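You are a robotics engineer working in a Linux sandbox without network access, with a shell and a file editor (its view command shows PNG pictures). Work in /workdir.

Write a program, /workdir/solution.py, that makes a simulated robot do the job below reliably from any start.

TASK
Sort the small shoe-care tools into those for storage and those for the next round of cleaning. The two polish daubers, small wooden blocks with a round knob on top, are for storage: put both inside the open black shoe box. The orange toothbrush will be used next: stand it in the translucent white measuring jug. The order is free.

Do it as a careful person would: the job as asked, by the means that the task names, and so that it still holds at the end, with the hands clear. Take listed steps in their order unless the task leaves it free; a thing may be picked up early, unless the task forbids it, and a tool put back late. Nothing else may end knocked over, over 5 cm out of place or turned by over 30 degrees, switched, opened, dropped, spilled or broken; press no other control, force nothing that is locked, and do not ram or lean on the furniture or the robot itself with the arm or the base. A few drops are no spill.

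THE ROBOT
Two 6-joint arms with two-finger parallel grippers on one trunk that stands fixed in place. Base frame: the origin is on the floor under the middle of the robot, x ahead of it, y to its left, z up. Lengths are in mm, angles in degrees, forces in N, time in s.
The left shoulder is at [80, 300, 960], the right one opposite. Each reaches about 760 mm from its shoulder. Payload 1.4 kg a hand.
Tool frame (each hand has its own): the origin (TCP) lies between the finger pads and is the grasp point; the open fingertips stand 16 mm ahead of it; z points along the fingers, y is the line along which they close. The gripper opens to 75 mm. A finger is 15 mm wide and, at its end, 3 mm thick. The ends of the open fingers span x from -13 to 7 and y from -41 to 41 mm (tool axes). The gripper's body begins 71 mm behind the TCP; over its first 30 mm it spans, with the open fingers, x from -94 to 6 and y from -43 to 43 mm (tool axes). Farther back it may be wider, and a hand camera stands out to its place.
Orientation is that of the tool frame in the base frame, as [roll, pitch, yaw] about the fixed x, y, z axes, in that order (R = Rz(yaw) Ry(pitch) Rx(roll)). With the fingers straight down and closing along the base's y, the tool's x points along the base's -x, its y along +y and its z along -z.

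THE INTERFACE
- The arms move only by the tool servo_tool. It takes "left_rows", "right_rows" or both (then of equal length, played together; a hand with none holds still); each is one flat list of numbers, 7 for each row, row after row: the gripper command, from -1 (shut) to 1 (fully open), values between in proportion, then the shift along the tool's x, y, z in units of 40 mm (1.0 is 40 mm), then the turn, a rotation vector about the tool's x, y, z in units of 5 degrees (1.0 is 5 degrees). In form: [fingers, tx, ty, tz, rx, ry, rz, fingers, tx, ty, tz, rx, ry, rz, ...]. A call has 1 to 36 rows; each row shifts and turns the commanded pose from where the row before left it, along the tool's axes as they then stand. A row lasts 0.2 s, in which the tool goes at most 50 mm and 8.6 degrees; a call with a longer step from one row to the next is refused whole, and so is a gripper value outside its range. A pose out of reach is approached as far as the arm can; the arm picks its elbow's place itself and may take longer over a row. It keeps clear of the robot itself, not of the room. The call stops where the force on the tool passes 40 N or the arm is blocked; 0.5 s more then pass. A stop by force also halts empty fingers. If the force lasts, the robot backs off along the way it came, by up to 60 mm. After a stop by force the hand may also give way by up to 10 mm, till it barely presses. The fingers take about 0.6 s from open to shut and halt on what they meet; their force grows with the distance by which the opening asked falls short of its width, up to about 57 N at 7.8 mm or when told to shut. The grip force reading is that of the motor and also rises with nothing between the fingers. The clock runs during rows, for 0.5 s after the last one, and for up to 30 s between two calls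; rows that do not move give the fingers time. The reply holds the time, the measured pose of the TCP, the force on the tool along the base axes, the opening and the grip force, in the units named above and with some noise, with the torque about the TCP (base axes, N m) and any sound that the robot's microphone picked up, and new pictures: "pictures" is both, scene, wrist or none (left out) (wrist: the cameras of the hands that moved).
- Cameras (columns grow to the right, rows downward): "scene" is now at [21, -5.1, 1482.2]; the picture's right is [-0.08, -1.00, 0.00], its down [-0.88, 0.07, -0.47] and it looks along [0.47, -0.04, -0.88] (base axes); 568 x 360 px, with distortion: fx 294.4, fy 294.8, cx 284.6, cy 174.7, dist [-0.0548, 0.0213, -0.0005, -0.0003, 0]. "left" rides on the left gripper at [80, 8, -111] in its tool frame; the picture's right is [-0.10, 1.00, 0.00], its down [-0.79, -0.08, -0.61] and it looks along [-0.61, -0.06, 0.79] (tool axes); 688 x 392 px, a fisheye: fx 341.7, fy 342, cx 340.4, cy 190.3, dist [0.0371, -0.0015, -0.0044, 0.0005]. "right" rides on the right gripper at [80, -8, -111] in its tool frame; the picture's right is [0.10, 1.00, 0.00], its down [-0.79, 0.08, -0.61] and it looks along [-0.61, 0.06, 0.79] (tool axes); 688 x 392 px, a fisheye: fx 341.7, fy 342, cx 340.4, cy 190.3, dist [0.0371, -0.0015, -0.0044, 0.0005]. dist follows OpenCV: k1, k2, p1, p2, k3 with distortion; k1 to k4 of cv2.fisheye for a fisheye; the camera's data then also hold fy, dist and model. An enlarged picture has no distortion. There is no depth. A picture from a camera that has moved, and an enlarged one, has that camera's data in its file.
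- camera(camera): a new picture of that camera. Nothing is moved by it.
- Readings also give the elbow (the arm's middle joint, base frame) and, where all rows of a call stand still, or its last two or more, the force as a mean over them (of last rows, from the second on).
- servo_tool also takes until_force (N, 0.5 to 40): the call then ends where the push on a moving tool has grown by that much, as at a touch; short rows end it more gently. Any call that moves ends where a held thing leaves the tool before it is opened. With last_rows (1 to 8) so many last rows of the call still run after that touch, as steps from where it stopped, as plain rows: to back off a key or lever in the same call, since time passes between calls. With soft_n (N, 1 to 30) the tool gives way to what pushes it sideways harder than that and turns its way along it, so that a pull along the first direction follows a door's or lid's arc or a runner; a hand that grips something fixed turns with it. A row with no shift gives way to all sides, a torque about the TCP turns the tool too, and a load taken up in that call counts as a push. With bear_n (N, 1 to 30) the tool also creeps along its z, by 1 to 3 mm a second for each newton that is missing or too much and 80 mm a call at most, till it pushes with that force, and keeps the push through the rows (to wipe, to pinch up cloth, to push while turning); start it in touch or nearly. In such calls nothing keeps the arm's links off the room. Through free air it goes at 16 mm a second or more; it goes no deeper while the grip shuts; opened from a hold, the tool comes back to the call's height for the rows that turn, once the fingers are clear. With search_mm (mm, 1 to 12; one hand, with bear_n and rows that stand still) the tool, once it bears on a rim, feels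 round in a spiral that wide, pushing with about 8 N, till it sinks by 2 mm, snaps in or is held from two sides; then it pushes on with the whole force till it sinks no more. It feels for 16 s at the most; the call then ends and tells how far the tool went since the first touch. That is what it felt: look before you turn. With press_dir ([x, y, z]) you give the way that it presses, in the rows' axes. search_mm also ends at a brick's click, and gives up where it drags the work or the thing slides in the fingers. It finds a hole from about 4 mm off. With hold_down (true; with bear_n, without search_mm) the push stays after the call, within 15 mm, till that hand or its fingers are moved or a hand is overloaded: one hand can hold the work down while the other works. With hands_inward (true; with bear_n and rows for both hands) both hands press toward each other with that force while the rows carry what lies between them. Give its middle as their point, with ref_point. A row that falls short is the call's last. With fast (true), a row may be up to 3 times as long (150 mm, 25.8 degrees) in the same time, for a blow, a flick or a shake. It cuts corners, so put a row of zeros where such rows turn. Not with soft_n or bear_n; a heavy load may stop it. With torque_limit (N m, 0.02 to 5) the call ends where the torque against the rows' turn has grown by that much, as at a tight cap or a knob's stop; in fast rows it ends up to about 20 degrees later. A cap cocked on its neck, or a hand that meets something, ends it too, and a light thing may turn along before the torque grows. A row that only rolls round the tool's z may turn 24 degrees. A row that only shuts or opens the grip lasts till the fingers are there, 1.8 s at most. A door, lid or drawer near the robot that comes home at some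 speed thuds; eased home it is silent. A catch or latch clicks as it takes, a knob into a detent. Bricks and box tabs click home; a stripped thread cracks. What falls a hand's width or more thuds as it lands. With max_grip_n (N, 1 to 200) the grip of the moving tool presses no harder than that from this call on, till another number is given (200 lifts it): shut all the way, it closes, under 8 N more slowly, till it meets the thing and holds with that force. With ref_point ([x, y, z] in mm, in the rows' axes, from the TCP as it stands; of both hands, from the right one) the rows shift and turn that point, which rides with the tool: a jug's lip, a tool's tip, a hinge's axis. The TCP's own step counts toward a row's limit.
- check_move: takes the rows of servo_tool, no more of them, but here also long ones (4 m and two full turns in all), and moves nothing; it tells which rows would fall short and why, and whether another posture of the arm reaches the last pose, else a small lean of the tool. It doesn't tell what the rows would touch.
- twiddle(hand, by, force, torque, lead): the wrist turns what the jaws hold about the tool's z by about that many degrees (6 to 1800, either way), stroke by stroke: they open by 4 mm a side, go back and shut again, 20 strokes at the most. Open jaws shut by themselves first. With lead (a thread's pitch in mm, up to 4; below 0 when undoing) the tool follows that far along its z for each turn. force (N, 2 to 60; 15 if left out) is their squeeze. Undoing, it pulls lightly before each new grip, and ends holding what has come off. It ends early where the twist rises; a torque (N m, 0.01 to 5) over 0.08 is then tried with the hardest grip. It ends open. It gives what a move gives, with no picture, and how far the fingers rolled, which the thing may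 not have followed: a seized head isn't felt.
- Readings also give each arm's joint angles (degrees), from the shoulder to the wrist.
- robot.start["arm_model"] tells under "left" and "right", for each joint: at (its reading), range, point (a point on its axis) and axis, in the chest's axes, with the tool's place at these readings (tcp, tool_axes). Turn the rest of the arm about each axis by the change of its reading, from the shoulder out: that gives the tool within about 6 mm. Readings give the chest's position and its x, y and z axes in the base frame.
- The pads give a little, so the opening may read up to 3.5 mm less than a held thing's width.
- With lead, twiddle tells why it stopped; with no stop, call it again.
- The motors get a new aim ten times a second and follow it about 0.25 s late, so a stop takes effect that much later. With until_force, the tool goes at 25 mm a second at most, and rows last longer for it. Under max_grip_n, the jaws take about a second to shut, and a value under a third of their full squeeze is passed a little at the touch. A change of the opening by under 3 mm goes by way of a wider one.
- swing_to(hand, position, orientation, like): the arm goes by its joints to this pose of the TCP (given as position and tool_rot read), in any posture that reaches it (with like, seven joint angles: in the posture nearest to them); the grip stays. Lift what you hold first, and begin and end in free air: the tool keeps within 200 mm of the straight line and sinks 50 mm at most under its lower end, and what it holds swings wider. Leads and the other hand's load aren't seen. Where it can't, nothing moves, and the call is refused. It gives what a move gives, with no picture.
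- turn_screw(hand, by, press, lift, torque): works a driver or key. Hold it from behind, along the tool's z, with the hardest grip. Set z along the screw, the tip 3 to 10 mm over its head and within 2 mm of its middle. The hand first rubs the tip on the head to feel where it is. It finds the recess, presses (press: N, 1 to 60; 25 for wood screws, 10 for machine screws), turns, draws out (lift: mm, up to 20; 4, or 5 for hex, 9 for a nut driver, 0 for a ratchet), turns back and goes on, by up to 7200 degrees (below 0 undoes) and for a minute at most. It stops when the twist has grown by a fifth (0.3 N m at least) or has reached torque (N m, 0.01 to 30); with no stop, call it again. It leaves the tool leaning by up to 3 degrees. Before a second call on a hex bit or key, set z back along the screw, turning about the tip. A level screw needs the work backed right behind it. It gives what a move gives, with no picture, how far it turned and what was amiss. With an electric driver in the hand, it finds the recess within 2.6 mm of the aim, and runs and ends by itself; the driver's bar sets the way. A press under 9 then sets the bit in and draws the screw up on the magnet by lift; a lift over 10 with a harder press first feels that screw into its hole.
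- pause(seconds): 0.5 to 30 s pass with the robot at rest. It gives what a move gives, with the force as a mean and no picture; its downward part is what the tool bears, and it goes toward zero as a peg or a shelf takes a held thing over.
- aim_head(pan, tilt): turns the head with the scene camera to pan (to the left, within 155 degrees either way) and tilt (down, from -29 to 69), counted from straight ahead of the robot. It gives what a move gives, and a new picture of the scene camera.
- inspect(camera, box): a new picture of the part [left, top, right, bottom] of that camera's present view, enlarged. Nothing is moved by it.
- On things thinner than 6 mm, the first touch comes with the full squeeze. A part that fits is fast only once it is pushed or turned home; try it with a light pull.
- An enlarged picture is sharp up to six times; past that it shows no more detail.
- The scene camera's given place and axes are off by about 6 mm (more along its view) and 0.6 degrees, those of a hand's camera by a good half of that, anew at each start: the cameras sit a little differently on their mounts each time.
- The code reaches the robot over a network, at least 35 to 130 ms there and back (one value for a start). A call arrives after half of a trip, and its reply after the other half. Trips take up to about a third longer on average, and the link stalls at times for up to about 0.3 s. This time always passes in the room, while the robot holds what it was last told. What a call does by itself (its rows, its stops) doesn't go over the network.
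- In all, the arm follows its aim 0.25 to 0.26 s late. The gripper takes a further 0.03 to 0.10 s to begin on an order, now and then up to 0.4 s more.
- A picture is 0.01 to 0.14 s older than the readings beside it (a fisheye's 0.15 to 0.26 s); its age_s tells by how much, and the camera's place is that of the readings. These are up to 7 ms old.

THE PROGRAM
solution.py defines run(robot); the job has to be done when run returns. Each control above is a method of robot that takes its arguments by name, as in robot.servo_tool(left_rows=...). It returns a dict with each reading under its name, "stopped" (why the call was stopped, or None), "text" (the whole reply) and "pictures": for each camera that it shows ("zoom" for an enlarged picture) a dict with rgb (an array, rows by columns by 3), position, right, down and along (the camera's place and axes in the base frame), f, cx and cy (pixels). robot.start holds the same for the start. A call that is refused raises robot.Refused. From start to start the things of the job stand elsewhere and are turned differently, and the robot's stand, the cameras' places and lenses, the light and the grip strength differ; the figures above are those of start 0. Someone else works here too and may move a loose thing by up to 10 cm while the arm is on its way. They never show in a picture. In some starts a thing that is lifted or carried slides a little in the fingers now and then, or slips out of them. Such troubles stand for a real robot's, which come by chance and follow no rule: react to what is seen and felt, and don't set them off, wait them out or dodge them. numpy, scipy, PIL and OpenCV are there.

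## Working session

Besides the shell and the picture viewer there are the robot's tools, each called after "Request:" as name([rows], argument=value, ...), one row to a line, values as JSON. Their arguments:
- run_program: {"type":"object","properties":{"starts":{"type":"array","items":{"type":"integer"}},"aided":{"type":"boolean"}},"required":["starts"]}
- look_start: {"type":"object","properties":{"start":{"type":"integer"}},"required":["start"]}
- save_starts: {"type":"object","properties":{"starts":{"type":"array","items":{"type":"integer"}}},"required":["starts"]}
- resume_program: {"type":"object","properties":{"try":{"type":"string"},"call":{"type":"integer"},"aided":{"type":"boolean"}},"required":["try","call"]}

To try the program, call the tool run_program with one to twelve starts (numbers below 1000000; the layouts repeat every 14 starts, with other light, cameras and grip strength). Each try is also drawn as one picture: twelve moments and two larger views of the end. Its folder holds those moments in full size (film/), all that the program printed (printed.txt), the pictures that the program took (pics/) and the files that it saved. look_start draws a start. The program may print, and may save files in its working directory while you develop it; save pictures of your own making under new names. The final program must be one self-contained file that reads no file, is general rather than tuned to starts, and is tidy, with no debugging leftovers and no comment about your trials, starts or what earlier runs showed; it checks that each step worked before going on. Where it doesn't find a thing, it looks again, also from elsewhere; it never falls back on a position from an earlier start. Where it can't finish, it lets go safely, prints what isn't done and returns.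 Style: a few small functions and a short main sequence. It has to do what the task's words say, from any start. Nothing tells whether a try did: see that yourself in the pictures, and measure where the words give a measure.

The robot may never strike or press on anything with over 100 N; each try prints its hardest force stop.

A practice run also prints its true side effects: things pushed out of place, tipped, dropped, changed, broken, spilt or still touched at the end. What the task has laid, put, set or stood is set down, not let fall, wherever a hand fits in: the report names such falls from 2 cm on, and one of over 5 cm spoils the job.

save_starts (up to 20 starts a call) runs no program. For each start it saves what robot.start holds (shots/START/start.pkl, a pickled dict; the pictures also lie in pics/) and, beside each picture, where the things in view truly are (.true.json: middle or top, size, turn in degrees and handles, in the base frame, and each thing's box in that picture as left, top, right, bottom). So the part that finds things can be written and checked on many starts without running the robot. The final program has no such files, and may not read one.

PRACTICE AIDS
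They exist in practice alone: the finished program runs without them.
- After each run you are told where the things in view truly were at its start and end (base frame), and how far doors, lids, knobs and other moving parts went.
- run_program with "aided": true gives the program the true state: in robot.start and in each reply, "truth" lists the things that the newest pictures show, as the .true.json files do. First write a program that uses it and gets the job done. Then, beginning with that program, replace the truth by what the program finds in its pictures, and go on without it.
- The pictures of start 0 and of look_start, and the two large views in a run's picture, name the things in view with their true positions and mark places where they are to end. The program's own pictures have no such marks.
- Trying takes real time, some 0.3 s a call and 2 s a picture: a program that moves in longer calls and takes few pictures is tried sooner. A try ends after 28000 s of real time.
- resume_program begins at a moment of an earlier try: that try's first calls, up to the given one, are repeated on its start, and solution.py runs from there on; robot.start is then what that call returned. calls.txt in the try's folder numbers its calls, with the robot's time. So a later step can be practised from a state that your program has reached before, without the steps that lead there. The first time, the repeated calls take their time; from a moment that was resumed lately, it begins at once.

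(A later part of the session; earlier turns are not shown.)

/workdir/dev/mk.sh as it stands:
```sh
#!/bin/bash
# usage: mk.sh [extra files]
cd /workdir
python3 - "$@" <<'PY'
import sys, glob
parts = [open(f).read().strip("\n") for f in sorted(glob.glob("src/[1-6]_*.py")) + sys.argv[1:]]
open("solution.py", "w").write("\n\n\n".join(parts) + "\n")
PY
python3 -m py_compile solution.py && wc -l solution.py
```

```bash
cd /workdir && cat src/5_*.py src/6_*.py
```

```text
# ---------------------------------------------------------------- moving a hand

CLEAR_HEIGHT = TABLE + 320


class Hand:
    """One arm: its last reading and the opening that its fingers are told to keep."""

    def __init__(self, robot, name):
        self.robot, self.name = robot, name
        self.reading = robot.start
        self.opening = FULL_GAP

    @property
    def tool(self):
        pose = shift(*self.reading[self.name + "_position"])
        pose[:3, :3] = Rotation.from_euler("xyz", self.reading[self.name + "_tool_rot"], degrees=True).as_matrix()
        return pose

    @property
    def gap(self):
        return self.reading[self.name + "_finger_gap"]

    @property
    def holding(self):
        return self.opening == 0 and self.gap > EMPTY_GAP

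    def play(self, tools, **options):
        """Send the steps between tool poses as rows; False if the robot stopped on the way."""
        steps = np.linalg.inv(tools[:-1]) @ tools[1:]
        turns = Rotation.from_matrix(steps[:, :3, :3]).as_rotvec(degrees=True)
        rows = np.c_[np.full(len(steps), 2 * self.opening / FULL_GAP - 1), origin(steps) / 40, turns / 5]
        for first in range(0, len(rows), 36):
            options[self.name + "_rows"] = rows[first:first + 36].ravel().tolist()
            try:
                self.reading = self.robot.servo_tool(**options)
            except self.robot.Refused:
                return False
            if self.reading["stopped"]:
                return False
        return True

    def follow(self, tools, step=32.0, **options):
        """Go by the joints through the tool poses, starting and ending gently."""
        dense = joint_path(self.name, [self.tool] + list(tools), 60)
        steps = np.linalg.inv(dense[:-1]) @ dense[1:]
        length = np.r_[0, np.cumsum(np.maximum(norm(origin(steps)), 5 * angle_of(steps)) + 1e-6)]
        count = int(length[-1] / step) + 2
        speeds = np.minimum(np.minimum(np.arange(count) + 1, count - np.arange(count)), 2)
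        picks = np.searchsorted(length, np.cumsum(speeds) / speeds.sum() * length[-1] - 1e-7)
        return self.play(np.array([self.tool, *dense[picks[:-1]], tools[-1]]), **options)

    def settle(self, tool, within=3.0):
        """Make up for the lag of the soft joints; tells whether the hand has got to the pose."""
        for _ in range(3):
            miss = origin(tool) - origin(self.tool)
            if norm(miss) < within or not self.follow([shift(*(-.25 * miss)) @ tool], step=10):
                break
        return norm(origin(self.tool) - origin(tool)) < within + 9

    def reach(self, tools, step=32.0, within=3.0):
        return self.follow(tools, step) and self.settle(tools[-1], within)

    def rise(self, entry):
        """Go up along the entry vector, but no higher than it takes to be clear of everything."""
        part = min((CLEAR_HEIGHT - self.tool[2, 3]) / entry[2], 1)
        return part < .1 or self.follow(way_up(self.name, self.tool, origin(self.tool), part * entry), step=18)

    def park(self):
        if norm(origin(self.tool) - origin(PARKED[self.name])) > 40:
            self.rise(110 * Z)
            self.follow([PARKED[self.name]])

    def set_fingers(self, opening):
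        self.opening = opening
        self.play(np.array([np.eye(4)] * 2))
        self.play(np.array([np.eye(4)] * 3))

    def touch_down(self, tries=2):
        """Sink until the hand or its load bears lightly on something; tells whether it does."""
        for _ in range(tries):
            start = self.tool
            going = self.play(np.array([np.eye(4)] * 21), bear_n=3, press_dir=(-start[2, :3]).tolist())
            if not going or start[2, 3] - self.tool[2, 3] < 33:
                return True
        return False


# ---------------------------------------------------------------- the survey

WANTED = {"dauber": 2, "toothbrush": 1}
WORKPLACE = np.array([600.0, 30.0, TABLE + 50])
SPOTS = origin(combos(shift([480, 660]), shift(y=np.arange(-450, 451, 180))))


class Head:
    """The head camera, with the offset that brings what it sees into line with the arms."""

    def __init__(self, robot):
        self.robot, self.offset = robot, np.zeros(3)

    def eye(self, pan=0):
        """Aim the head; gives a function that takes an enlarged view of what is around a centre."""
        frame = View(self.robot.aim_head(pan=pan, tilt=52)["pictures"]["scene"], WORKPLACE, 150)
        size = np.array(frame.open.shape[::-1])

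        def look(centre, radius, things):
            pixel = np.clip(frame.project(centre - self.offset), 0, size)
            half = size / size[0] * radius * frame.camera["f"] / ((centre - frame.eye) @ frame.axes[2])
            box = np.clip([pixel - half, pixel + half], 0, size).astype(int).ravel().tolist()
            picture = self.robot.inspect(camera="scene", box=box)["pictures"]["zoom"]
            return View({**picture, "position": picture["position"] + self.offset}, centre, radius, things)
        return look


def hand_eye(hand):
    """The like for a picture of the hand's camera."""
    return partial(View, hand.robot.camera(camera=hand.name)["pictures"][hand.name])


def lacking(things, name):
    return WANTED[name] - sum(thing.kind.name == name for thing in things)


def take_in(scene, look, centre):
    """Add to the scene what it lacks so far and this camera shows."""
    view = look(centre, 620, scene.standing)
    if not scene.box:
        box, jug = search(view, [BOX], SPOTS, 130), search(view, [JUG], SPOTS, 130)
        if min(box.score, jug.score) < SEEN:
            return
        scene.box, scene.jug = box, jug
    box, jug, *_ = known = [refine(view, thing, 40) for thing in scene.standing]
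    for kinds in ([TOOTHBRUSH], DAUBERS, DAUBERS):
        view.pass_over(known)
        if lacking(scene.tools, kinds[0].name) and (thing := search(view, kinds[:2], SPOTS, 130)).score > SEEN - .1:
            close = look(middle(thing), 150, known + [thing])
            close.pass_over(known)
            thing = search(close, kinds, [middle(thing)], 45)
            if thing.score > SEEN and past_box_wall(box, middle(thing)) > 0:
                scene.loose.append(thing)
                known.append(thing)
    if lacking(scene.tools, "dauber"):
        scene.in_box = max(scene.in_box, daubers_in(view, box, lacking(scene.loose, "dauber")), key=len)
    if lacking(scene.tools, "toothbrush"):
        scene.in_jug = toothbrush_in(look(middle(jug), 190, known), jug)
    if scene.clutter is None:
        map_table(view, scene)


def hiding_places(scene):
    """Where a thing may be that the head doesn't see: in its home, or behind the box or the jug."""
    homes = [middle(home) for name, home in (("dauber", scene.box), ("toothbrush", scene.jug))
             if lacking(scene.tools, name)]
    behind = [origin(thing.pose) * (X + Y) * (1 + 110 / norm(origin(thing.pose)[:2])) + (TABLE + 40) * Z
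              for thing in (scene.box, scene.jug)]
    return homes + behind


def survey(head, hands, missed):
    """Find everything anew: with the head and, for what that doesn't show, with a hand from above."""
    scene = Scene(missed)
    for hand in hands.values():
        hand.park()
    for pan in (0, 25, -25):
        if not scene.box:
            take_in(scene, head.eye(pan), WORKPLACE + 8 * pan * Y)
    for spot in hiding_places(scene) if scene.box else ():
        if len(scene.tools) < sum(WANTED.values()) and (lookout := plan_lookout(scene, spot)):
            hand, tool = hands[lookout[0]], lookout[1]
            hand.follow(way_across(scene, scene.box, hand.name, hand.tool, tool))
            take_in(scene, hand_eye(hand), spot)
            hand.follow(way_across(scene, scene.box, hand.name, hand.tool, PARKED[hand.name]))
    return scene


# ---------------------------------------------------------------- the steps of a move

def close_in(hand, scene, move):
    """From just short of the grip, correct the thing's pose by the hand's camera; False if it isn't there."""
    thing, planned = move.thing, move.thing.pose
    for _ in range(2):
        view = hand_eye(hand)(origin(thing.pose @ move.grip), 90, scene.standing)
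        offset, score = sight(view, thing, move.grip)
        if score < .45 or norm(origin(thing.pose) + offset - origin(planned)) > 55:
            return False
        thing.pose = shift(*offset) @ thing.pose
        tool = thing.pose @ move.grip
        short = within_reach(hand.name, tool @ shift(z=8 - STANDOFF), origin(tool), spare=6)
        tool = within_reach(hand.name, short @ shift(z=STANDOFF - 8), origin(tool), spare=6)
        move.grip = np.linalg.inv(thing.pose) @ tool
        if not hand.reach([tool @ shift(z=8 - STANDOFF)], step=10, within=4):
            return False
        if norm(offset) < 12:
            break
    return True


def grasp(hand, thing):
    """Shut the fingers; tells whether they hold the thing. What lies flat is gripped from the table up,
    which is felt for once more when they are nearly shut, as the lower fingertip rises on its way in."""
    for opening in (16, 0) if thing.kind.flat else (0,):
        if thing.kind.flat and not hand.touch_down(tries=1):
            return False
        hand.set_fingers(opening)
    least, most = thing.kind.width
    return least < hand.gap < most


def lift(hand, scene, move):
    """Take the thing off the table, draw it clear and raise it; tells whether it hasn't slid in the fingers."""
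    thing, gripped = move.thing, hand.gap
    thing.aside = way_out(scene, thing, move)
    way = lift_way(hand.name, thing.aside @ thing.pose, move.grip)
    if norm(origin(thing.aside)[:2]) > 1:
        way.insert(0, shift(z=thing.aside[2, 3]) @ hand.tool)
    return hand.follow(way, step=20) and hand.holding and hand.gap > gripped - 1.3


def take(hand, scene, move):
    """Come up to the thing, grip it and lift it; tells whether it is held well."""
    thing = move.thing
    way = reach_way(hand.name, thing.pose, move.grip)
    hand.opening = roomy_gap(scene, thing, hand.name, way[0])
    return (hand.reach(way_across(scene, thing, hand.name, hand.tool, way[-1]), within=8)
            and hand.reach(way[-2:0:-1], step=20, within=4)
            and close_in(hand, scene, move)
            and hand.reach([shift(z=14 if thing.kind.flat else 1) @ thing.pose @ move.grip], step=10)
            and grasp(hand, thing)
            and lift(hand, scene, move))


def realign(head, scene, move, miss):
    """Where the head missed the thing's place, it will have missed the others' in much the same way."""
    step = np.clip(.6 * miss, -20, 20) * (X + Y)
    head.offset = head.offset + step
    for other in [scene.box, scene.jug] + scene.tools:
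        if other is not move.thing:
            other.pose = shift(*step) @ other.pose
    if move.home and (better := way_home(scene, move.thing, move.grip)).quality > LEAST:
        move.goal, move.entry = better.goal, better.entry


def bring(hand, scene, move):
    """Carry the thing to above its goal."""
    above = lift_way(hand.name, move.goal, move.grip, move.entry)[-1]
    return hand.reach(way_across(scene, move.thing, hand.name, hand.tool, above, move.grip), within=5)


def aim(head, hand, scene, move):
    """See that the box or the jug still stands there, and line the toothbrush up with the jug."""
    view = head.eye()(middle(move.home) + 60 * Z, 320, scene.standing)
    home = search(view, [move.home.kind], [middle(move.home)], 115)
    if home.score > SEEN and norm(middle(home) - middle(move.home)) > 25:
        return False
    if move.home.kind is JUG:
        held = Thing(TOOTHBRUSH, hand.tool @ np.linalg.inv(move.grip))
        seen = slide(view.narrowed("orange"), held, 45, doubt=.15)
        if seen.score > SEEN:
            move.goal = shift(*.6 * (origin(held.pose) - origin(seen.pose))) @ move.goal
    return True


def lower(hand, move):
    """Lower the thing until it rests on something; tells whether that is at its goal's height."""
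    way = lift_way(hand.name, move.goal, move.grip, move.entry)
    below = [tool for tool in way[-2:1:-1] + [shift(z=18) @ way[0]] if tool[2, 3] < hand.tool[2, 3]]
    if hand.holding and below:
        hand.reach(below, step=15, within=4)
    return hand.holding and hand.touch_down() and hand.tool[2, 3] < way[0][2, 3] + 30


def undone(move):
    """The move that sets the thing down where it was lifted."""
    return replace(move, goal=move.thing.aside @ move.thing.pose, entry=LIFT)


def put(head, hand, scene, move):
    """Set the thing down at its goal; tells whether it rests there."""
    return bring(hand, scene, move) and (not move.home or aim(head, hand, scene, move)) and lower(hand, move)


def withdraw(hand, scene, move):
    """Open the fingers and leave, upward first."""
    hand.set_fingers(max(roomy_gap(scene, move.thing, hand.name, hand.tool), min(hand.gap + 15, FULL_GAP)))
    hand.rise(move.entry)
    hand.follow(way_across(scene, move.thing, hand.name, hand.tool, PARKED[hand.name]))


def carry_out(head, hand, scene, move):
    """Make the move. Where a step fails, the thing is set back and that pose is shunned from then on."""
    seen, start = move.thing.pose, move.thing.pose @ move.grip
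    if not take(hand, scene, move):
        scene.missed.append(start)
        move = undone(move)
        lower(hand, move)
    else:
        realign(head, scene, move, origin(move.thing.pose) - origin(seen))
        goal = move.goal @ move.grip
        if not put(head, hand, scene, move):
            scene.missed.append(goal)
            if hand.holding:
                hand.rise(move.entry)
                move = undone(move)
                bring(hand, scene, move)
                lower(hand, move)
    withdraw(hand, scene, move)


def report(scene):
    if not scene.box:
        print("Not done: the shoe box and the measuring jug weren't both found.")
    elif lacking(scene.in_box, "dauber") or lacking(scene.in_jug, "toothbrush"):
        print(f"Not done: {len(scene.in_box)} of 2 daubers seen in the box,",
              f"the toothbrush {'seen' if scene.in_jug else 'not seen'} in the jug,",
              f"{len(scene.loose)} of the tools still on the table.")
    else:
        print("Done: both daubers are in the box and the toothbrush stands in the jug.")


MOST_MOVES = 14


def run(robot):
    head, hands, missed = Head(robot), {name: Hand(robot, name) for name in SIDES}, []
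    scene = survey(head, hands, missed)
    for _ in range(MOST_MOVES):
        move = plan_move(scene)
        if not move:
            break
        carry_out(head, hands[move.hand], scene, move)
        scene = survey(head, hands, missed)
    report(scene)
```

```bash
cd /workdir && cat dev/trace.py && dev/mk.sh dev/trace.py
```

```text
# ---- dev tracing
import time as _time
_T = open("trace.txt", "w")
def _log(*a):
    print(*a, file=_T, flush=True)
def _say(*a):
    print(*a); _log(*a)
def _r(v): return np.round(np.asarray(v, float)).astype(int).tolist()
def _yaw(p): return int(np.degrees(np.arctan2(p[1, 0], p[0, 0])))
def _name(t): return t.kind.name[:3] + ("L" if t.kind in DAUBERS[1:] else "")
def _th(t): return f"{_name(t)}{_r(middle(t)[:2])}/{_yaw(t.pose)}:{t.score:.2f}"
_play = Hand.play
def _p(self, tools, **o):
    ok = _play(self, tools, **o)
    r = self.reading
    _log("  ", self.name[0], len(tools) - 1, "bear" if "bear_n" in o else "", "" if ok else "STOP " + str(r.get("stopped"))[15:90], "t", r["time_s"], "at", _r(origin(self.tool)), "gap", self.gap, "F", _r(r[self.name + "_ft_force"]),
         *(("want", _r(origin(tools[-1])), "sp", _r(solve_arm(self.name, tools[-1])[1])) if tools[-1][2, 3] else ()), r["text"].split("time_s")[0][:200].replace("\n", " ") if ok else "")
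    if not ok: print("   stop:", self.name[0], "bear" if "bear_n" in o else "", str(r.get("stopped")).split("): ")[-1][:30], _r(origin(self.tool)), "gap", self.gap)
    return ok
Hand.play = _p
def _wrap(name, show):
    f = globals()[name]
    def g(*a, **k):
        out = f(*a, **k)
        show(out, a)
        return out
    globals()[name] = g
def _s(s, a):
    _log("survey", *(_th(t) for t in s.standing), "inbox", *(_th(t) for t in s.in_box), "injug", len(s.in_jug), "edge", s.edge, "offset", _r(a[0].offset))
    if len(s.tools) != 3 or any(t.kind in DAUBERS[1:] for t in s.tools): print("S", *(_th(t) for t in s.loose), "B", *(_th(t) for t in s.in_box), "J", len(s.in_jug))
_wrap("survey", _s)
def _m(m, a):
    if m:
        _log(" M", m.hand[0], _name(m.thing), "->", m.home.kind.name[-3:] if m.home else _r(origin(m.goal)[:2]), f"Q{m.quality:.0f}", "tilt", _r(tilt_of((m.thing.pose @ m.grip)[None]))[0], "aslant", round((m.thing.pose @ m.grip)[2, 1], 2))
        print(f"{m.hand[0]}{_name(m.thing)[0]}{'' if m.home else '*'}{m.quality:.0f}", end=" ")
_wrap("plan_move", _m)
_sight0 = sight
_wrap("sight", lambda o, a: (_log if o[1] > .6 and norm(o[0]) < 35 else _say)("  sight", _r(o[0]), f"{o[1]:.2f}"))
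_wrap("plan_lookout", lambda o, a: _log("  lookout", _r(a[1]), o and (o[0], _r(origin(o[1])))))
def _t(o, a):
    (_log if o else _say)("  take", o, "gap", a[0].gap)
    if o and a[2].thing.kind is not DAUBERS[0]: a[0].robot.camera(camera=a[0].name)
_wrap("take", _t)
_wrap("bring", lambda o, a: (_log if o else _say)("  bring", o, "gap", a[0].gap))
_wrap("aim", lambda o, a: (_log if o else _say)("  aim", o, _r(origin(a[3].goal))))
def _l(o, a):
    dz = _r(a[0].tool[2, 3] - (a[1].goal @ a[1].grip)[2, 3])
    (_log if o and abs(dz) < 20 else _say)("  lower", bool(o), "dz", dz, "gap", a[0].gap)
_wrap("lower", _l)

def _g(o, a):
    hand, thing = a
    if thing.kind is DAUBERS[0]:
        k = origin(hand.tool @ shift(-6, 0, -3)); th = Thing(thing.kind, shift(*(k - origin(thing.pose @ shift(z=69)))) @ thing.pose)
        off, s = _sight0(hand_eye(hand)(k, 90, [th]), th, shift(z=69))
        _log("  knob", _r(inside(Thing(None, hand.tool), k + off)), f"{s:.2f}", "gap", hand.gap, "tilt", _r(tilt_of(hand.tool[None]))[0], hand.name)
_wrap("lift", lambda o, a: _log("  lift", o, "aside", _r(origin(a[2].thing.aside))))
1235 solution.py
```

Request:
run_program(starts=[186,187,188,189,190,191,192,193,194,195,196,197])

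```text
start 186: the program ran to its end; ended at 174 s after 86 calls; force stops 0; side effects: none; picture: runs/034_start186/film.png
truly, at the start (base frame, mm): black polish dauber middle [471.0, 78.0, 790.0], turned 126.0 degrees; shoe box middle [473.0, 325.0, 808.0], turned -94.0 degrees; brown polish dauber middle [637.0, 167.0, 790.0], turned -88.0 degrees; toothbrush middle [470.0, -29.0, 758.0], turned 153.0 degrees; measuring jug middle [470.0, -252.0, 822.0], turned 13.0 degrees; front box flap middle [680.0, 535.0, 954.0], turned to 0.1 degrees (shut -245.0, open 0.0); box lid middle [510.0, 670.0, 768.0], turned -90.0 degrees; wooden shoe brush middle [715.0, -285.0, 767.0], turned -32.0 degrees
truly, at the end (base frame, mm): black polish dauber middle [473.0, 293.0, 794.0], turned 159.0 degrees; shoe box middle [473.0, 325.0, 808.0], turned -94.0 degrees; brown polish dauber middle [479.0, 372.0, 794.0], turned -35.0 degrees; toothbrush middle [458.0, -271.0, 840.0], turned -81.0 degrees; measuring jug middle [470.0, -252.0, 822.0], turned 13.0 degrees; front box flap middle [680.0, 535.0, 954.0], turned to 0.1 degrees (shut -245.0, open 0.0)
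truly, parts that move: front box flap turns from -245 (shut) to 0 (open) degrees: 0.1 at the start, 0.1 to 0.1 on the way, 0.1 at the end; scrubber handle turns from 0 (shut) to 80 (open) degrees: 14.9 at the start, 14.9 to 14.9 on the way, 14.9 at the end; right box flap turns from -255 (shut) to 0 (open) degrees: 0.1 at the start, 0.1 to 0.1 on the way, 0.1 at the end
ld19 ld27 rt22 Done: both daubers are in the box and the toothbrush stands in the jug.

start 187: the program ran to its end; ended at 336 s after 164 calls; force stops 0; side effects: none; picture: runs/034_start187/film.png
truly, at the start (base frame, mm): black polish dauber middle [534.0, 20.0, 790.0], turned -6.0 degrees; shoe box middle [592.0, 226.0, 808.0], turned -6.0 degrees; brown polish dauber middle [695.0, 71.0, 790.0], turned 52.0 degrees; toothbrush middle [516.0, -33.0, 758.0], turned 6.0 degrees; measuring jug middle [566.0, -191.0, 822.0], turned 65.0 degrees; wooden shoe brush middle [765.0, -285.0, 767.0], turned -32.0 degrees; front box flap middle [730.0, 535.0, 954.0], turned to 0.1 degrees (shut -245.0, open 0.0); scrubber handle middle [761.0, -121.0, 803.0], turned to 14.9 degrees (shut 0.0, open 80.0); box lid middle [560.0, 670.0, 768.0], turned -90.0 degrees
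truly, at the end (base frame, mm): black polish dauber middle [615.0, 219.0, 794.0], turned 9.0 degrees; shoe box middle [592.0, 226.0, 808.0], turned -6.0 degrees; brown polish dauber middle [678.0, 171.0, 794.0], turned -13.0 degrees; toothbrush middle [560.0, -199.0, 835.0], turned 89.0 degrees; measuring jug middle [566.0, -191.0, 822.0], turned 66.0 degrees; front box flap middle [730.0, 535.0, 954.0], turned to 0.1 degrees (shut -245.0, open 0.0)
truly, parts that move: front box flap turns from -245 (shut) to 0 (open) degrees: 0.1 at the start, 0.1 to 0.1 on the way, 0.1 at the end; scrubber handle turns from 0 (shut) to 80 (open) degrees: 14.9 at the start, 14.9 to 14.9 on the way, 14.9 at the end; right box flap turns from -255 (shut) to 0 (open) degrees: 0.1 at the start, 0.1 to 0.1 on the way, 0.1 at the end
ld26 rt*9 lt*14 rt22 ld9 Done: both daubers are in the box and the toothbrush stands in the jug.

start 188: the program ran to its end; ended at 308 s after 155 calls; force stops 0; side effects: none; picture: runs/034_start188/film.png
truly, at the start (base frame, mm): black polish dauber middle [444.0, 24.0, 790.0], turned -87.0 degrees; shoe box middle [567.0, 227.0, 808.0], turned 89.0 degrees; brown polish dauber middle [651.0, 26.0, 790.0], turned 21.0 degrees; toothbrush middle [560.0, -90.0, 758.0], turned -19.0 degrees; measuring jug middle [521.0, -251.0, 822.0], turned 33.0 degrees; wooden shoe brush middle [715.0, -335.0, 767.0], turned -32.0 degrees; front box flap middle [680.0, 485.0, 954.0], turned to 0.1 degrees (shut -245.0, open 0.0); scrubber handle middle [711.0, -171.0, 803.0], turned to 14.9 degrees (shut 0.0, open 80.0); box lid middle [510.0, 620.0, 768.0], turned -90.0 degrees; white scrubber middle [778.0, -205.0, 778.0],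 turned -27.0 degrees; scrubber pad middle [771.0, -201.0, 759.0]
truly, at the end (base frame, mm): black polish dauber middle [562.0, 221.0, 794.0], turned -151.0 degrees; shoe box middle [567.0, 227.0, 808.0], turned 89.0 degrees; brown polish dauber middle [565.0, 144.0, 794.0], turned -88.0 degrees; toothbrush middle [514.0, -242.0, 840.0], turned 82.0 degrees; measuring jug middle [521.0, -251.0, 822.0], turned 33.0 degrees; front box flap middle [680.0, 485.0, 954.0], turned to 0.1 degrees (shut -245.0, open 0.0); box lid middle [510.0, 620.0, 768.0], turned -90.0 degrees
truly, parts that move: front box flap turns from -245 (shut) to 0 (open) degrees: 0.1 at the start, 0.1 to 0.1 on the way, 0.1 at the end; scrubber handle turns from 0 (shut) to 80 (open) degrees: 14.9 at the start, 14.9 to 14.9 on the way, 14.9 at the end; right box flap turns from -255 (shut) to 0 (open) degrees: 0.1 at the start, 0.1 to 0.1 on the way, 0.1 at the end
ld27 rt*16 rt21 rd*15 ld25 Done: both daubers are in the box and the toothbrush stands in the jug.

start 189: the program ran to its end; ended at 353 s after 176 calls; force stops 0; side effects: none; picture: runs/034_start189/film.png
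truly, at the start (base frame, mm): black polish dauber middle [624.0, -47.0, 790.0], turned -54.0 degrees; shoe box middle [610.0, 240.0, 808.0], turned -90.0 degrees; brown polish dauber middle [683.0, 44.0, 790.0], turned 102.0 degrees; toothbrush middle [526.0, -87.0, 758.0], turned -73.0 degrees; measuring jug middle [581.0, -378.0, 822.0], turned -21.0 degrees; box lid middle [610.0, 620.0, 768.0], turned -90.0 degrees; front box flap middle [780.0, 485.0, 954.0], turned to 0.1 degrees (shut -245.0, open 0.0); wooden shoe brush middle [815.0, -335.0, 767.0], turned -32.0 degrees; scrubber handle middle [811.0, -171.0, 803.0], turned to 14.9 degrees (shut 0.0, open 80.0)
truly, at the end (base frame, mm): black polish dauber middle [642.0, 160.0, 794.0], turned -108.0 degrees; shoe box middle [610.0, 240.0, 808.0], turned -90.0 degrees; brown polish dauber middle [623.0, 299.0, 794.0], turned 135.0 degrees; toothbrush middle [576.0, -373.0, 836.0], turned 54.0 degrees; measuring jug middle [581.0, -378.0, 822.0], turned -21.0 degrees
truly, parts that move: front box flap turns from -245 (shut) to 0 (open) degrees: 0.1 at the start, 0.1 to 0.1 on the way, 0.1 at the end; scrubber handle turns from 0 (shut) to 80 (open) degrees: 14.9 at the start, 14.9 to 14.9 on the way, 14.9 at the end; right box flap turns from -255 (shut) to 0 (open) degrees: 0.1 at the start, 0.1 to 0.1 on the way, 0.1 at the end
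ld22 rt17   sight [-2, -19, 91] 0.46
  take False gap 36.1
  lower False dz 23 gap 36.1
rt*18 rt16 rd*5   lower True dz 23 gap 24.2
ld19 Done: both daubers are in the box and the toothbrush stands in the jug.

start 190: the program ran to its end; ended at 285 s after 147 calls; force stops 0; side effects: none; picture: runs/034_start190/film.png
truly, at the start (base frame, mm): black polish dauber middle [644.0, -36.0, 790.0], turned 156.0 degrees; shoe box middle [512.0, 261.0, 808.0], turned -91.0 degrees; brown polish dauber middle [664.0, 31.0, 790.0], turned 67.0 degrees; toothbrush middle [512.0, -102.0, 758.0], turned 26.0 degrees; measuring jug middle [518.0, -357.0, 822.0], turned -43.0 degrees; box lid middle [560.0, 620.0, 768.0], turned -90.0 degrees; front box flap middle [730.0, 485.0, 954.0], turned to 0.1 degrees (shut -245.0, open 0.0); wooden shoe brush middle [765.0, -335.0, 767.0], turned -32.0 degrees; scrubber handle middle [761.0, -171.0, 803.0], turned to 14.9 degrees (shut 0.0, open 80.0)
truly, at the end (base frame, mm): black polish dauber middle [521.0, 302.0, 794.0], turned -121.0 degrees; shoe box middle [512.0, 261.0, 808.0], turned -91.0 degrees; brown polish dauber middle [545.0, 209.0, 794.0], turned -16.0 degrees; toothbrush middle [514.0, -341.0, 837.0], turned 50.0 degrees; measuring jug middle [518.0, -357.0, 822.0], turned -43.0 degrees; front box flap middle [730.0, 485.0, 954.0], turned to 0.1 degrees (shut -245.0, open 0.0)
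truly, parts that move: front box flap turns from -245 (shut) to 0 (open) degrees: 0.1 at the start, 0.1 to 0.1 on the way, 0.1 at the end; scrubber handle turns from 0 (shut) to 80 (open) degrees: 14.9 at the start, 14.9 to 14.9 on the way, 14.9 at the end; right box flap turns from -255 (shut) to 0 (open) degrees: 0.1 at the start, 0.1 to 0.1 on the way, 0.1 at the end
ld19 ld23   take False gap 70.5
  lower False dz -37 gap 70.5
ld17 rt*22 rt22 Done: both daubers are in the box and the toothbrush stands in the jug.

start 191: the program ran to its end; ended at 176 s after 95 calls; force stops 0; side effects: none; picture: runs/034_start191/film.png
truly, at the start (base frame, mm): black polish dauber middle [571.0, -10.0, 790.0], turned -91.0 degrees; shoe box middle [530.0, 310.0, 808.0], turned -76.0 degrees; brown polish dauber middle [646.0, 7.0, 790.0], turned 162.0 degrees; toothbrush middle [518.0, 19.0, 758.0], turned -91.0 degrees; measuring jug middle [524.0, -312.0, 822.0], turned -83.0 degrees; wooden shoe brush middle [715.0, -285.0, 767.0], turned -32.0 degrees; scrubber handle middle [711.0, -121.0, 803.0], turned to 14.9 degrees (shut 0.0, open 80.0); front box flap middle [680.0, 535.0, 954.0], turned to 0.1 degrees (shut -245.0, open 0.0); box lid middle [510.0, 670.0, 768.0], turned -90.0 degrees; white scrubber middle [778.0, -155.0, 778.0], turned -27.0 degrees; scrubber pad middle [771.0, -151.0, 759.0]; charging lead plug middle [795.0, 331.0, 753.0], turned 165.0 degrees
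truly, at the end (base frame, mm): black polish dauber middle [518.0, 402.0, 794.0], turned 15.0 degrees; shoe box middle [530.0, 310.0, 808.0], turned -76.0 degrees; brown polish dauber middle [558.0, 271.0, 794.0], turned 103.0 degrees; toothbrush middle [532.0, -297.0, 837.0], turned 7.0 degrees; measuring jug middle [524.0, -312.0, 822.0], turned -83.0 degrees; front box flap middle [680.0, 535.0, 954.0], turned to 0.1 degrees (shut -245.0, open 0.0)
truly, parts that move: scrubber handle turns from 0 (shut) to 80 (open) degrees: 14.9 at the start, 14.9 to 14.9 on the way, 14.9 at the end; front box flap turns from -245 (shut) to 0 (open) degrees: 0.1 at the start, 0.1 to 0.1 on the way, 0.1 at the end; right box flap turns from -255 (shut) to 0 (open) degrees: 0.1 at the start, 0.1 to 0.1 on the way, 0.1 at the end
ld15 ld26 rt19 Done: both daubers are in the box and the toothbrush stands in the jug.

start 192: the program ran to its end; ended at 366 s after 188 calls; force stops 0; side effects: none; picture: runs/034_start192/film.png
truly, at the start (base frame, mm): black polish dauber middle [579.0, 125.0, 790.0], turned -84.0 degrees; shoe box middle [560.0, 340.0, 808.0], turned -90.0 degrees; brown polish dauber middle [701.0, 137.0, 790.0], turned -11.0 degrees; toothbrush middle [561.0, 41.0, 758.0], turned -1.0 degrees; measuring jug middle [640.0, -79.0, 822.0], turned 3.0 degrees; wooden shoe brush middle [765.0, -235.0, 767.0], turned -32.0 degrees; scrubber handle middle [761.0, -71.0, 803.0], turned to 14.9 degrees (shut 0.0, open 80.0); front box flap middle [730.0, 585.0, 954.0], turned to 0.1 degrees (shut -245.0, open 0.0)
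truly, at the end (base frame, mm): black polish dauber middle [557.0, 424.0, 794.0], turned -57.0 degrees; shoe box middle [560.0, 340.0, 808.0], turned -90.0 degrees; brown polish dauber middle [570.0, 358.0, 794.0], turned 29.0 degrees; toothbrush middle [636.0, -67.0, 840.0], turned 49.0 degrees; measuring jug middle [640.0, -79.0, 822.0], turned 3.0 degrees; front box flap middle [730.0, 585.0, 954.0], turned to 0.1 degrees (shut -245.0, open 0.0)
truly, parts that move: scrubber handle turns from 0 (shut) to 80 (open) degrees: 14.9 at the start, 14.9 to 14.9 on the way, 14.9 at the end; front box flap turns from -245 (shut) to 0 (open) degrees: 0.1 at the start, 0.1 to 0.1 on the way, 0.1 at the end; right box flap turns from -255 (shut) to 0 (open) degrees: 0.1 at the start, 0.1 to 0.1 on the way, 0.1 at the end
ld23 lt*20 rt22   sight [13, -9, 1] 0.15
  take False gap 35.9
  lower False dz 24 gap 35.9
rt*22 rt22 ld10   take False gap 51.0
  lower False dz -38 gap 51.0
ld4 Done: both daubers are in the box and the toothbrush stands in the jug.

start 193: the program ran to its end; ended at 211 s after 104 calls; force stops 0; side effects: none; picture: runs/034_start193/film.png
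truly, at the start (base frame, mm): black polish dauber middle [566.0, 12.0, 790.0], turned -155.0 degrees; shoe box middle [557.0, 267.0, 808.0], turned 67.0 degrees; brown polish dauber middle [649.0, -25.0, 790.0], turned -19.0 degrees; toothbrush middle [628.0, -101.0, 758.0], turned -166.0 degrees; measuring jug middle [558.0, -351.0, 822.0], turned -123.0 degrees; box lid middle [560.0, 620.0, 768.0], turned -90.0 degrees; front box flap middle [730.0, 485.0, 954.0], turned to 0.1 degrees (shut -245.0, open 0.0); wooden shoe brush middle [765.0, -335.0, 767.0], turned -32.0 degrees; scrubber handle middle [761.0, -171.0, 803.0], turned to 14.9 degrees (shut 0.0, open 80.0); white scrubber middle [828.0, -205.0, 778.0], turned -27.0 degrees
truly, at the end (base frame, mm): black polish dauber middle [589.0, 159.0, 771.0], turned 139.0 degrees; shoe box middle [559.0, 266.0, 808.0], turned 67.0 degrees; brown polish dauber middle [579.0, 307.0, 794.0], turned 50.0 degrees; toothbrush middle [572.0, -332.0, 833.0], turned 57.0 degrees; measuring jug middle [558.0, -351.0, 822.0], turned -122.0 degrees; front box flap middle [730.0, 485.0, 954.0], turned to 0.1 degrees (shut -245.0, open 0.0)
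truly, parts that move: front box flap turns from -245 (shut) to 0 (open) degrees: 0.1 at the start, 0.1 to 0.1 on the way, 0.1 at the end; scrubber handle turns from 0 (shut) to 80 (open) degrees: 14.9 at the start, 14.9 to 14.9 on the way, 14.9 at the end; right box flap turns from -255 (shut) to 0 (open) degrees: 0.1 at the start, 0.1 to 0.1 on the way, 0.1 at the end
ld14 ld25   take False gap 32.5
  lower True dz -33 gap 32.5
ld20    stop: l  the held thing left the tool;  [541, 183, 957] gap 0.0
  bring False gap 0.0
S too[629, -107]/-166:0.96 B dau[584, 301]/0:0.78 dauL[592, 153]/45:0.89 J 0
rt15 S B dau[582, 305]/0:0.74 dauL[592, 156]/48:0.87 J 1
Done: both daubers are in the box and the toothbrush stands in the jug.

start 194: the program ran to its end; ended at 232 s after 119 calls; force stops 0; side effects: none; picture: runs/034_start194/film.png
truly, at the start (base frame, mm): black polish dauber middle [617.0, 48.0, 790.0], turned -61.0 degrees; shoe box middle [593.0, 306.0, 808.0], turned 91.0 degrees; brown polish dauber middle [685.0, 73.0, 790.0], turned -152.0 degrees; toothbrush middle [711.0, -47.0, 758.0], turned -173.0 degrees; measuring jug middle [521.0, -281.0, 822.0], turned 166.0 degrees; wooden shoe brush middle [765.0, -285.0, 767.0], turned -32.0 degrees; front box flap middle [730.0, 535.0, 954.0], turned to 0.1 degrees (shut -245.0, open 0.0); scrubber handle middle [761.0, -121.0, 803.0], turned to 14.9 degrees (shut 0.0, open 80.0); box lid middle [560.0, 670.0, 768.0], turned -90.0 degrees
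truly, at the end (base frame, mm): black polish dauber middle [595.0, 299.0, 794.0], turned -44.0 degrees; shoe box middle [593.0, 306.0, 808.0], turned 91.0 degrees; brown polish dauber middle [553.0, 246.0, 794.0], turned -13.0 degrees; toothbrush middle [539.0, -299.0, 840.0], turned -77.0 degrees; measuring jug middle [521.0, -280.0, 822.0], turned 169.0 degrees; front box flap middle [730.0, 535.0, 954.0], turned to 0.1 degrees (shut -245.0, open 0.0)
truly, parts that move: front box flap turns from -245 (shut) to 0 (open) degrees: 0.1 at the start, 0.1 to 0.1 on the way, 0.1 at the end; scrubber handle turns from 0 (shut) to 80 (open) degrees: 14.9 at the start, 14.9 to 14.9 on the way, 14.9 at the end; right box flap turns from -255 (shut) to 0 (open) degrees: 0.1 at the start, 0.1 to 0.1 on the way, 0.1 at the end
ld19 rt15 ld*23 ld24 Done: both daubers are in the box and the toothbrush stands in the jug.

start 195: the program ran to its end; ended at 201 s after 103 calls; force stops 0; side effects: none; picture: runs/034_start195/film.png
truly, at the start (base frame, mm): black polish dauber middle [510.0, -3.0, 790.0], turned 157.0 degrees; shoe box middle [503.0, 263.0, 808.0], turned 1.0 degrees; brown polish dauber middle [648.0, 49.0, 790.0], turned -53.0 degrees; toothbrush middle [510.0, -155.0, 758.0], turned -180.0 degrees; measuring jug middle [470.0, -372.0, 822.0], turned 96.0 degrees; front box flap middle [680.0, 485.0, 954.0], turned to 0.1 degrees (shut -245.0, open 0.0); box lid middle [510.0, 620.0, 768.0], turned -90.0 degrees; charging lead plug middle [795.0, 281.0, 753.0], turned 165.0 degrees; wooden shoe brush middle [715.0, -335.0, 767.0], turned -32.0 degrees; scrubber handle middle [711.0, -171.0, 803.0], turned to 14.9 degrees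 (shut 0.0, open 80.0)
truly, at the end (base frame, mm): black polish dauber middle [511.0, 245.0, 794.0], turned -62.0 degrees; shoe box middle [503.0, 263.0, 808.0], turned 1.0 degrees; brown polish dauber middle [565.0, 268.0, 794.0], turned -43.0 degrees; toothbrush middle [473.0, -382.0, 835.0], turned 97.0 degrees; measuring jug middle [470.0, -373.0, 822.0], turned 96.0 degrees; front box flap middle [680.0, 485.0, 954.0], turned to 0.1 degrees (shut -245.0, open 0.0); box lid middle [510.0, 620.0, 768.0], turned -90.0 degrees
truly, parts that move: front box flap turns from -245 (shut) to 0 (open) degrees: 0.1 at the start, 0.1 to 0.1 on the way, 0.1 at the end; scrubber handle turns from 0 (shut) to 80 (open) degrees: 14.9 at the start, 14.9 to 14.9 on the way, 14.9 at the end; right box flap turns from -255 (shut) to 0 (open) degrees: 0.1 at the start, 0.1 to 0.1 on the way, 0.1 at the end
ld25 ld27 rt15 Done: both daubers are in the box and the toothbrush stands in the jug.

start 196: the program ran to its end; ended at 424 s after 193 calls; force stops 0; side effects: none; picture: runs/034_start196/film.png
truly, at the start (base frame, mm): black polish dauber middle [464.0, -1.0, 790.0], turned -83.0 degrees; shoe box middle [584.0, 243.0, 808.0], turned -79.0 degrees; brown polish dauber middle [686.0, 21.0, 790.0], turned 33.0 degrees; toothbrush middle [518.0, -98.0, 758.0], turned 29.0 degrees; measuring jug middle [553.0, -283.0, 822.0], turned 172.0 degrees; box lid middle [560.0, 620.0, 768.0], turned -90.0 degrees; front box flap middle [730.0, 485.0, 954.0], turned to 0.1 degrees (shut -245.0, open 0.0); wooden shoe brush middle [765.0, -335.0, 767.0], turned -32.0 degrees; scrubber handle middle [761.0, -171.0, 803.0], turned to 14.9 degrees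 (shut 0.0, open 80.0)
truly, at the end (base frame, mm): black polish dauber middle [518.0, 284.0, 771.0], turned 47.0 degrees; shoe box middle [584.0, 243.0, 808.0], turned -79.0 degrees; brown polish dauber middle [579.0, 340.0, 794.0], turned 103.0 degrees; toothbrush middle [591.0, -288.0, 839.0], turned -10.0 degrees; measuring jug middle [553.0, -283.0, 822.0], turned 172.0 degrees; front box flap middle [730.0, 485.0, 954.0], turned to 0.1 degrees (shut -245.0, open 0.0)
truly, parts that move: front box flap turns from -245 (shut) to 0 (open) degrees: 0.1 at the start, 0.1 to 0.1 on the way, 0.1 at the end; scrubber handle turns from 0 (shut) to 80 (open) degrees: 14.9 at the start, 14.9 to 14.9 on the way, 14.9 at the end; right box flap turns from -255 (shut) to 0 (open) degrees: 0.1 at the start, 0.1 to 0.1 on the way, 0.1 at the end
ld27    stop: l  the held thing left the tool;  [568, 222, 962] gap 0.0
  lower False dz 147 gap 0.0
ld18 rt*17    stop: r  the held thing left the tool;  [560, -116, 833] gap 0.0
  take False gap 0.0
  lower False dz 42 gap 0.0
rt*17 rt19   sight [55, 13, -20] 0.93
  take False gap 36.0
  lower False dz 22 gap 36.0
rt*21 rt22 Done: both daubers are in the box and the toothbrush stands in the jug.

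start 197: the program ran to its end; ended at 186 s after 97 calls; force stops 0; side effects: none; picture: runs/034_start197/film.png
truly, at the start (base frame, mm): black polish dauber middle [475.0, 112.0, 790.0], turned -171.0 degrees; shoe box middle [528.0, 371.0, 808.0], turned 80.0 degrees; brown polish dauber middle [626.0, 121.0, 790.0], turned -107.0 degrees; toothbrush middle [528.0, -21.0, 758.0], turned -174.0 degrees; measuring jug middle [540.0, -249.0, 822.0], turned 179.0 degrees; wooden shoe brush middle [765.0, -235.0, 767.0], turned -32.0 degrees; scrubber handle middle [761.0, -71.0, 803.0], turned to 14.9 degrees (shut 0.0, open 80.0); front box flap middle [730.0, 585.0, 954.0], turned to 0.1 degrees (shut -245.0, open 0.0)
truly, at the end (base frame, mm): black polish dauber middle [526.0, 337.0, 794.0], turned 21.0 degrees; shoe box middle [528.0, 371.0, 808.0], turned 80.0 degrees; brown polish dauber middle [544.0, 415.0, 794.0], turned -57.0 degrees; toothbrush middle [559.0, -265.0, 840.0], turned -69.0 degrees; measuring jug middle [540.0, -249.0, 822.0], turned 179.0 degrees
truly, parts that move: scrubber handle turns from 0 (shut) to 80 (open) degrees: 14.9 at the start, 14.9 to 14.9 on the way, 14.9 at the end; front box flap turns from -245 (shut) to 0 (open) degrees: 0.1 at the start, 0.1 to 0.1 on the way, 0.1 at the end; right box flap turns from -255 (shut) to 0 (open) degrees: 0.1 at the start, 0.1 to 0.1 on the way, 0.1 at the end
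ld25 ld27 rt15 Done: both daubers are in the box and the toothbrush stands in the jug.
```

```bash
cd /workdir && ls runs/034_start193 && cut -c1-170 runs/034_start193/trace.txt | sed -n 20,75p; echo ------; cut -c1-170 runs/034_start196/trace.txt | sed -n 1,30p
```

```text
calls.txt
film
film.png
pics
printed.txt
solution.py
trace.txt
  bring True gap 23.2
  aim True [575, 302, 753]
   l 10   t 42.6 at [579, 302, 839] gap 23.2 F [2, -3, 2] want [574, 300, 830] sp 78 
   l 2   t 43.6 at [574, 304, 831] gap 23.2 F [-4, 1, 2] want [575, 301, 832] sp 77 
   l 20 bear  t 48.2 at [577, 304, 806] gap 23.2 F [-2, 0, 5] 
  lower True dz -5 gap 23.2
   l 1   t 49.9 at [578, 303, 807] gap 70.2 F [3, -1, 0] 
   l 2   t 50.9 at [578, 303, 807] gap 70.2 F [2, -1, 0] 
   l 10   t 53.5 at [574, 303, 924] gap 70.2 F [1, 1, -3] want [578, 303, 952] sp 42 
   l 11   t 56.6 at [370, 384, 1128] gap 70.2 F [0, -2, -1] want [370, 380, 1120] sp 80 
survey sho[556, 256]/66:0.78 mea[560, -356]/-122:0.94 too[630, -109]/-166:0.97 dau[567, 4]/23:0.92 inbox dau[584, 300]/45:0.78 injug 0 edge 442.0 offset [1, 4, 0]
 M l dau -> box Q25 tilt 36 aslant 0.0
   l 17   t 68.9 at [521, -3, 966] gap 70.2 F [-8, 7, -2] want [529, -4, 963] sp 23 
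   l 2   t 69.9 at [528, -7, 962] gap 70.2 F [-6, 5, -2] want [527, -4, 964] sp 24 
   l 7   t 71.9 at [532, -4, 858] gap 70.2 F [5, -5, 2] want [529, -4, 854] sp 36 
   l 2   t 72.9 at [530, -4, 854] gap 70.2 F [-2, 2, -1] want [530, -4, 855] sp 35 
  sight [-2, 1, -3] 0.92
   l 2   t 74.8 at [532, -2, 849] gap 70.2 F [-1, 0, 1] want [532, -2, 845] sp 37 
   l 2   t 75.8 at [533, -2, 846] gap 70.2 F [-2, 0, 2] want [532, -2, 846] sp 37 
   l 6   t 77.8 at [557, 6, 804] gap 70.2 F [-1, 0, 0] want [559, 4, 808] sp 28 
   l 2   t 78.8 at [562, 2, 805] gap 70.2 F [8, -6, 0] want [559, 4, 807] sp 28 
   l 2   t 79.8 at [558, 4, 803] gap 70.2 F [-5, 4, -1] want [560, 3, 807] sp 27 
   l 2   t 81.0 at [558, 3, 801] gap 70.2 F [-6, 5, -1] want [559, 4, 806] sp 28 
   l 1   t 82.7 at [559, 3, 801] gap 32.5 F [6, -5, 0] 
   l 2   t 83.7 at [559, 3, 801] gap 32.5 F [5, -5, 0] 
  take False gap 32.5
   l 20 bear  t 88.4 at [562, 2, 799] gap 32.5 F [0, -2, 5] 
  lower True dz -33 gap 32.5
   l 1   t 90.0 at [562, 2, 801] gap 68.5 F [0, -1, 0] 
   l 2   t 91.0 at [562, 2, 801] gap 68.5 F [1, 0, 1] 
   l 10   t 93.7 at [561, 3, 912] gap 68.5 F [1, -1, -2] want [562, 2, 946] sp 15 
   l 17   t 97.7 at [371, 383, 1128] gap 68.5 F [4, 0, 5] want [370, 380, 1120] sp 80 
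survey sho[556, 257]/66:0.78 mea[560, -356]/-122:0.94 too[629, -109]/-166:0.97 dau[575, 2]/11:0.92 inbox dau[584, 300]/135:0.75 injug 0 edge 442.0 offset [1, 4, 0]
 M l dau -> box Q20 tilt 42 aslant 0.0
   l 17   t 109.6 at [526, -1, 960] gap 72.5 F [-4, 5, -2] want [533, -2, 959] sp 26 
   l 7   t 111.6 at [534, -5, 855] gap 72.5 F [0, 0, 2] want [533, -2, 850] sp 63 
   l 2   t 112.7 at [532, -3, 846] gap 72.5 F [-8, 8, 0] want [533, -3, 851] sp 62 
   l 2   t 113.7 at [535, -3, 847] gap 72.5 F [0, -1, -1] want [533, -3, 849] sp 63 
  sight [-1, 2, -2] 0.92
   l 2   t 115.7 at [540, 1, 847] gap 72.5 F [0, 0, 1] want [538, 0, 842] sp 63 
   l 2   t 116.7 at [538, 2, 840] gap 72.5 F [0, -1, 1] want [538, 1, 844] sp 62 
   l 6   t 118.6 at [567, 4, 810] gap 72.5 F [-10, 7, 0] want [569, 3, 809] sp 47 
   l 1   t 119.8 at [568, 3, 810] gap 23.6 F [-6, 4, 0] 
   l 2   t 120.8 at [568, 3, 810] gap 23.6 F [-4, 4, 1] 
   l 10   t 123.5 at [565, 8, 964] gap 23.6 F [7, -5, 2] want [564, 6, 978] sp 27 
  lift True aside [0, 0, 26]
  take True gap 23.6
   l 18  STOP 18 (left hand): the held thing left the tool; the commanded pose is now the t 127.9 at [541, 183, 957] gap 0.0 F [-1, 0, -1] want [541, 187, 957] sp 20 
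  bring False gap 0.0
   l 1   t 129.1 at [541, 183, 957] gap 70.3 F [-2, 0, 0] 
   l 2   t 130.1 at [541, 183, 957] gap 70.3 F [-1, 0, -1] 
   l 8   t 132.3 at [542, 183, 1067] gap 70.3 F [7, 0, 3] want [541, 183, 1070] sp 15 
   l 18   t 136.6 at [369, 380, 1121] gap 70.3 F [0, -2, 0] want [370, 380, 1120] sp 80 
survey sho[557, 257]/67:0.78 mea[560, -356]/-122:0.94 too[629, -107]/-166:0.96 inbox dau[584, 301]/0:0.78 dauL[592, 153]/45:0.89 injug 0 edge 438.0 offset [0, 6, 0]
 M r too -> jug Q15 tilt 44 aslant 0.0
   r 14   t 147.1 at [543, -135, 918] gap 36.0 F [-2, -1, 0] want [542, -129, 914] sp 126 
------
   l 8   t 2.2 at [396, 302, 989] gap 74.9 F [2, 1, -1] want [397, 302, 995] sp 18 
   l 9   t 4.7 at [368, 379, 1124] gap 74.9 F [0, 0, 0] want [370, 380, 1120] sp 80 
   r 8   t 6.9 at [397, -302, 988] gap 74.9 F [2, 0, 0] want [397, -302, 994] sp 19 
   r 9   t 9.3 at [369, -379, 1125] gap 74.9 F [1, 1, 0] want [370, -380, 1120] sp 80 
survey sho[582, 252]/102:0.89 mea[571, -280]/175:0.93 too[526, -92]/30:0.94 dau[470, 5]/96:0.90 dau[694, 31]/33:0.93 inbox injug 0 edge 446.0 offset [0, 0, 0]
 M l dau -> box Q27 tilt 15 aslant 0.0
   l 16   t 22.1 at [463, 31, 981] gap 70.0 F [-2, 2, 0] want [463, 27, 974] sp 20 
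   l 7   t 24.2 at [464, 25, 868] gap 70.0 F [1, -2, 2] want [463, 27, 866] sp 41 
  sight [-3, -9, 1] 0.98
   l 3   t 26.3 at [459, 18, 856] gap 70.0 F [-3, 2, 0] want [461, 16, 859] sp 39 
   l 2   t 27.3 at [462, 14, 859] gap 70.0 F [3, -1, 1] want [460, 16, 858] sp 40 
   l 6   t 29.1 at [466, 5, 818] gap 70.0 F [-7, 4, 1] want [465, 4, 815] sp 41 
   l 2   t 30.2 at [465, 4, 816] gap 70.0 F [0, 0, 1] want [465, 5, 816] sp 40 
   l 1   t 31.4 at [465, 4, 816] gap 24.1 F [2, -2, 3] 
   l 2   t 32.4 at [465, 4, 816] gap 24.1 F [2, -2, 2] 
   l 13   t 35.6 at [505, 40, 963] gap 24.1 F [4, -2, 0] want [506, 41, 982] sp 15 
  lift True aside [52, 30, 26]
  take True gap 24.1
   l 14   t 39.2 at [567, 219, 962] gap 25.5 F [1, 0, 0] want [568, 223, 958] sp 19 
   l 2  STOP 2 (left hand): the held thing left the tool; the commanded pose is now the  t 40.3 at [568, 222, 962] gap 0.0 F [0, 0, 0] want [568, 222, 959] sp 19 
  bring True gap 0.0
  aim True [586, 223, 753]
  lower False dz 147 gap 0.0
   l 1   t 43.7 at [568, 221, 962] gap 70.3 F [6, 0, 2] 
   l 2   t 44.8 at [568, 221, 962] gap 70.3 F [0, 1, 0] 
   l 7   t 46.8 at [569, 222, 1064] gap 70.3 F [-3, 0, -3] want [568, 221, 1070] sp 19 
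   l 10   t 49.4 at [370, 380, 1123] gap 70.3 F [4, 1, 4] want [370, 380, 1120] sp 80 
  lookout [582, 246, 808] ('left', [529, 260, 1011])
   l 13   t 59.4 at [528, 265, 1014] gap 70.3 F [-8, 0, -4] want [529, 260, 1011] sp 23 
   l 13   t 65.3 at [372, 376, 1117] gap 70.3 F [4, 1, 6] want [370, 380, 1120] sp 80 
```

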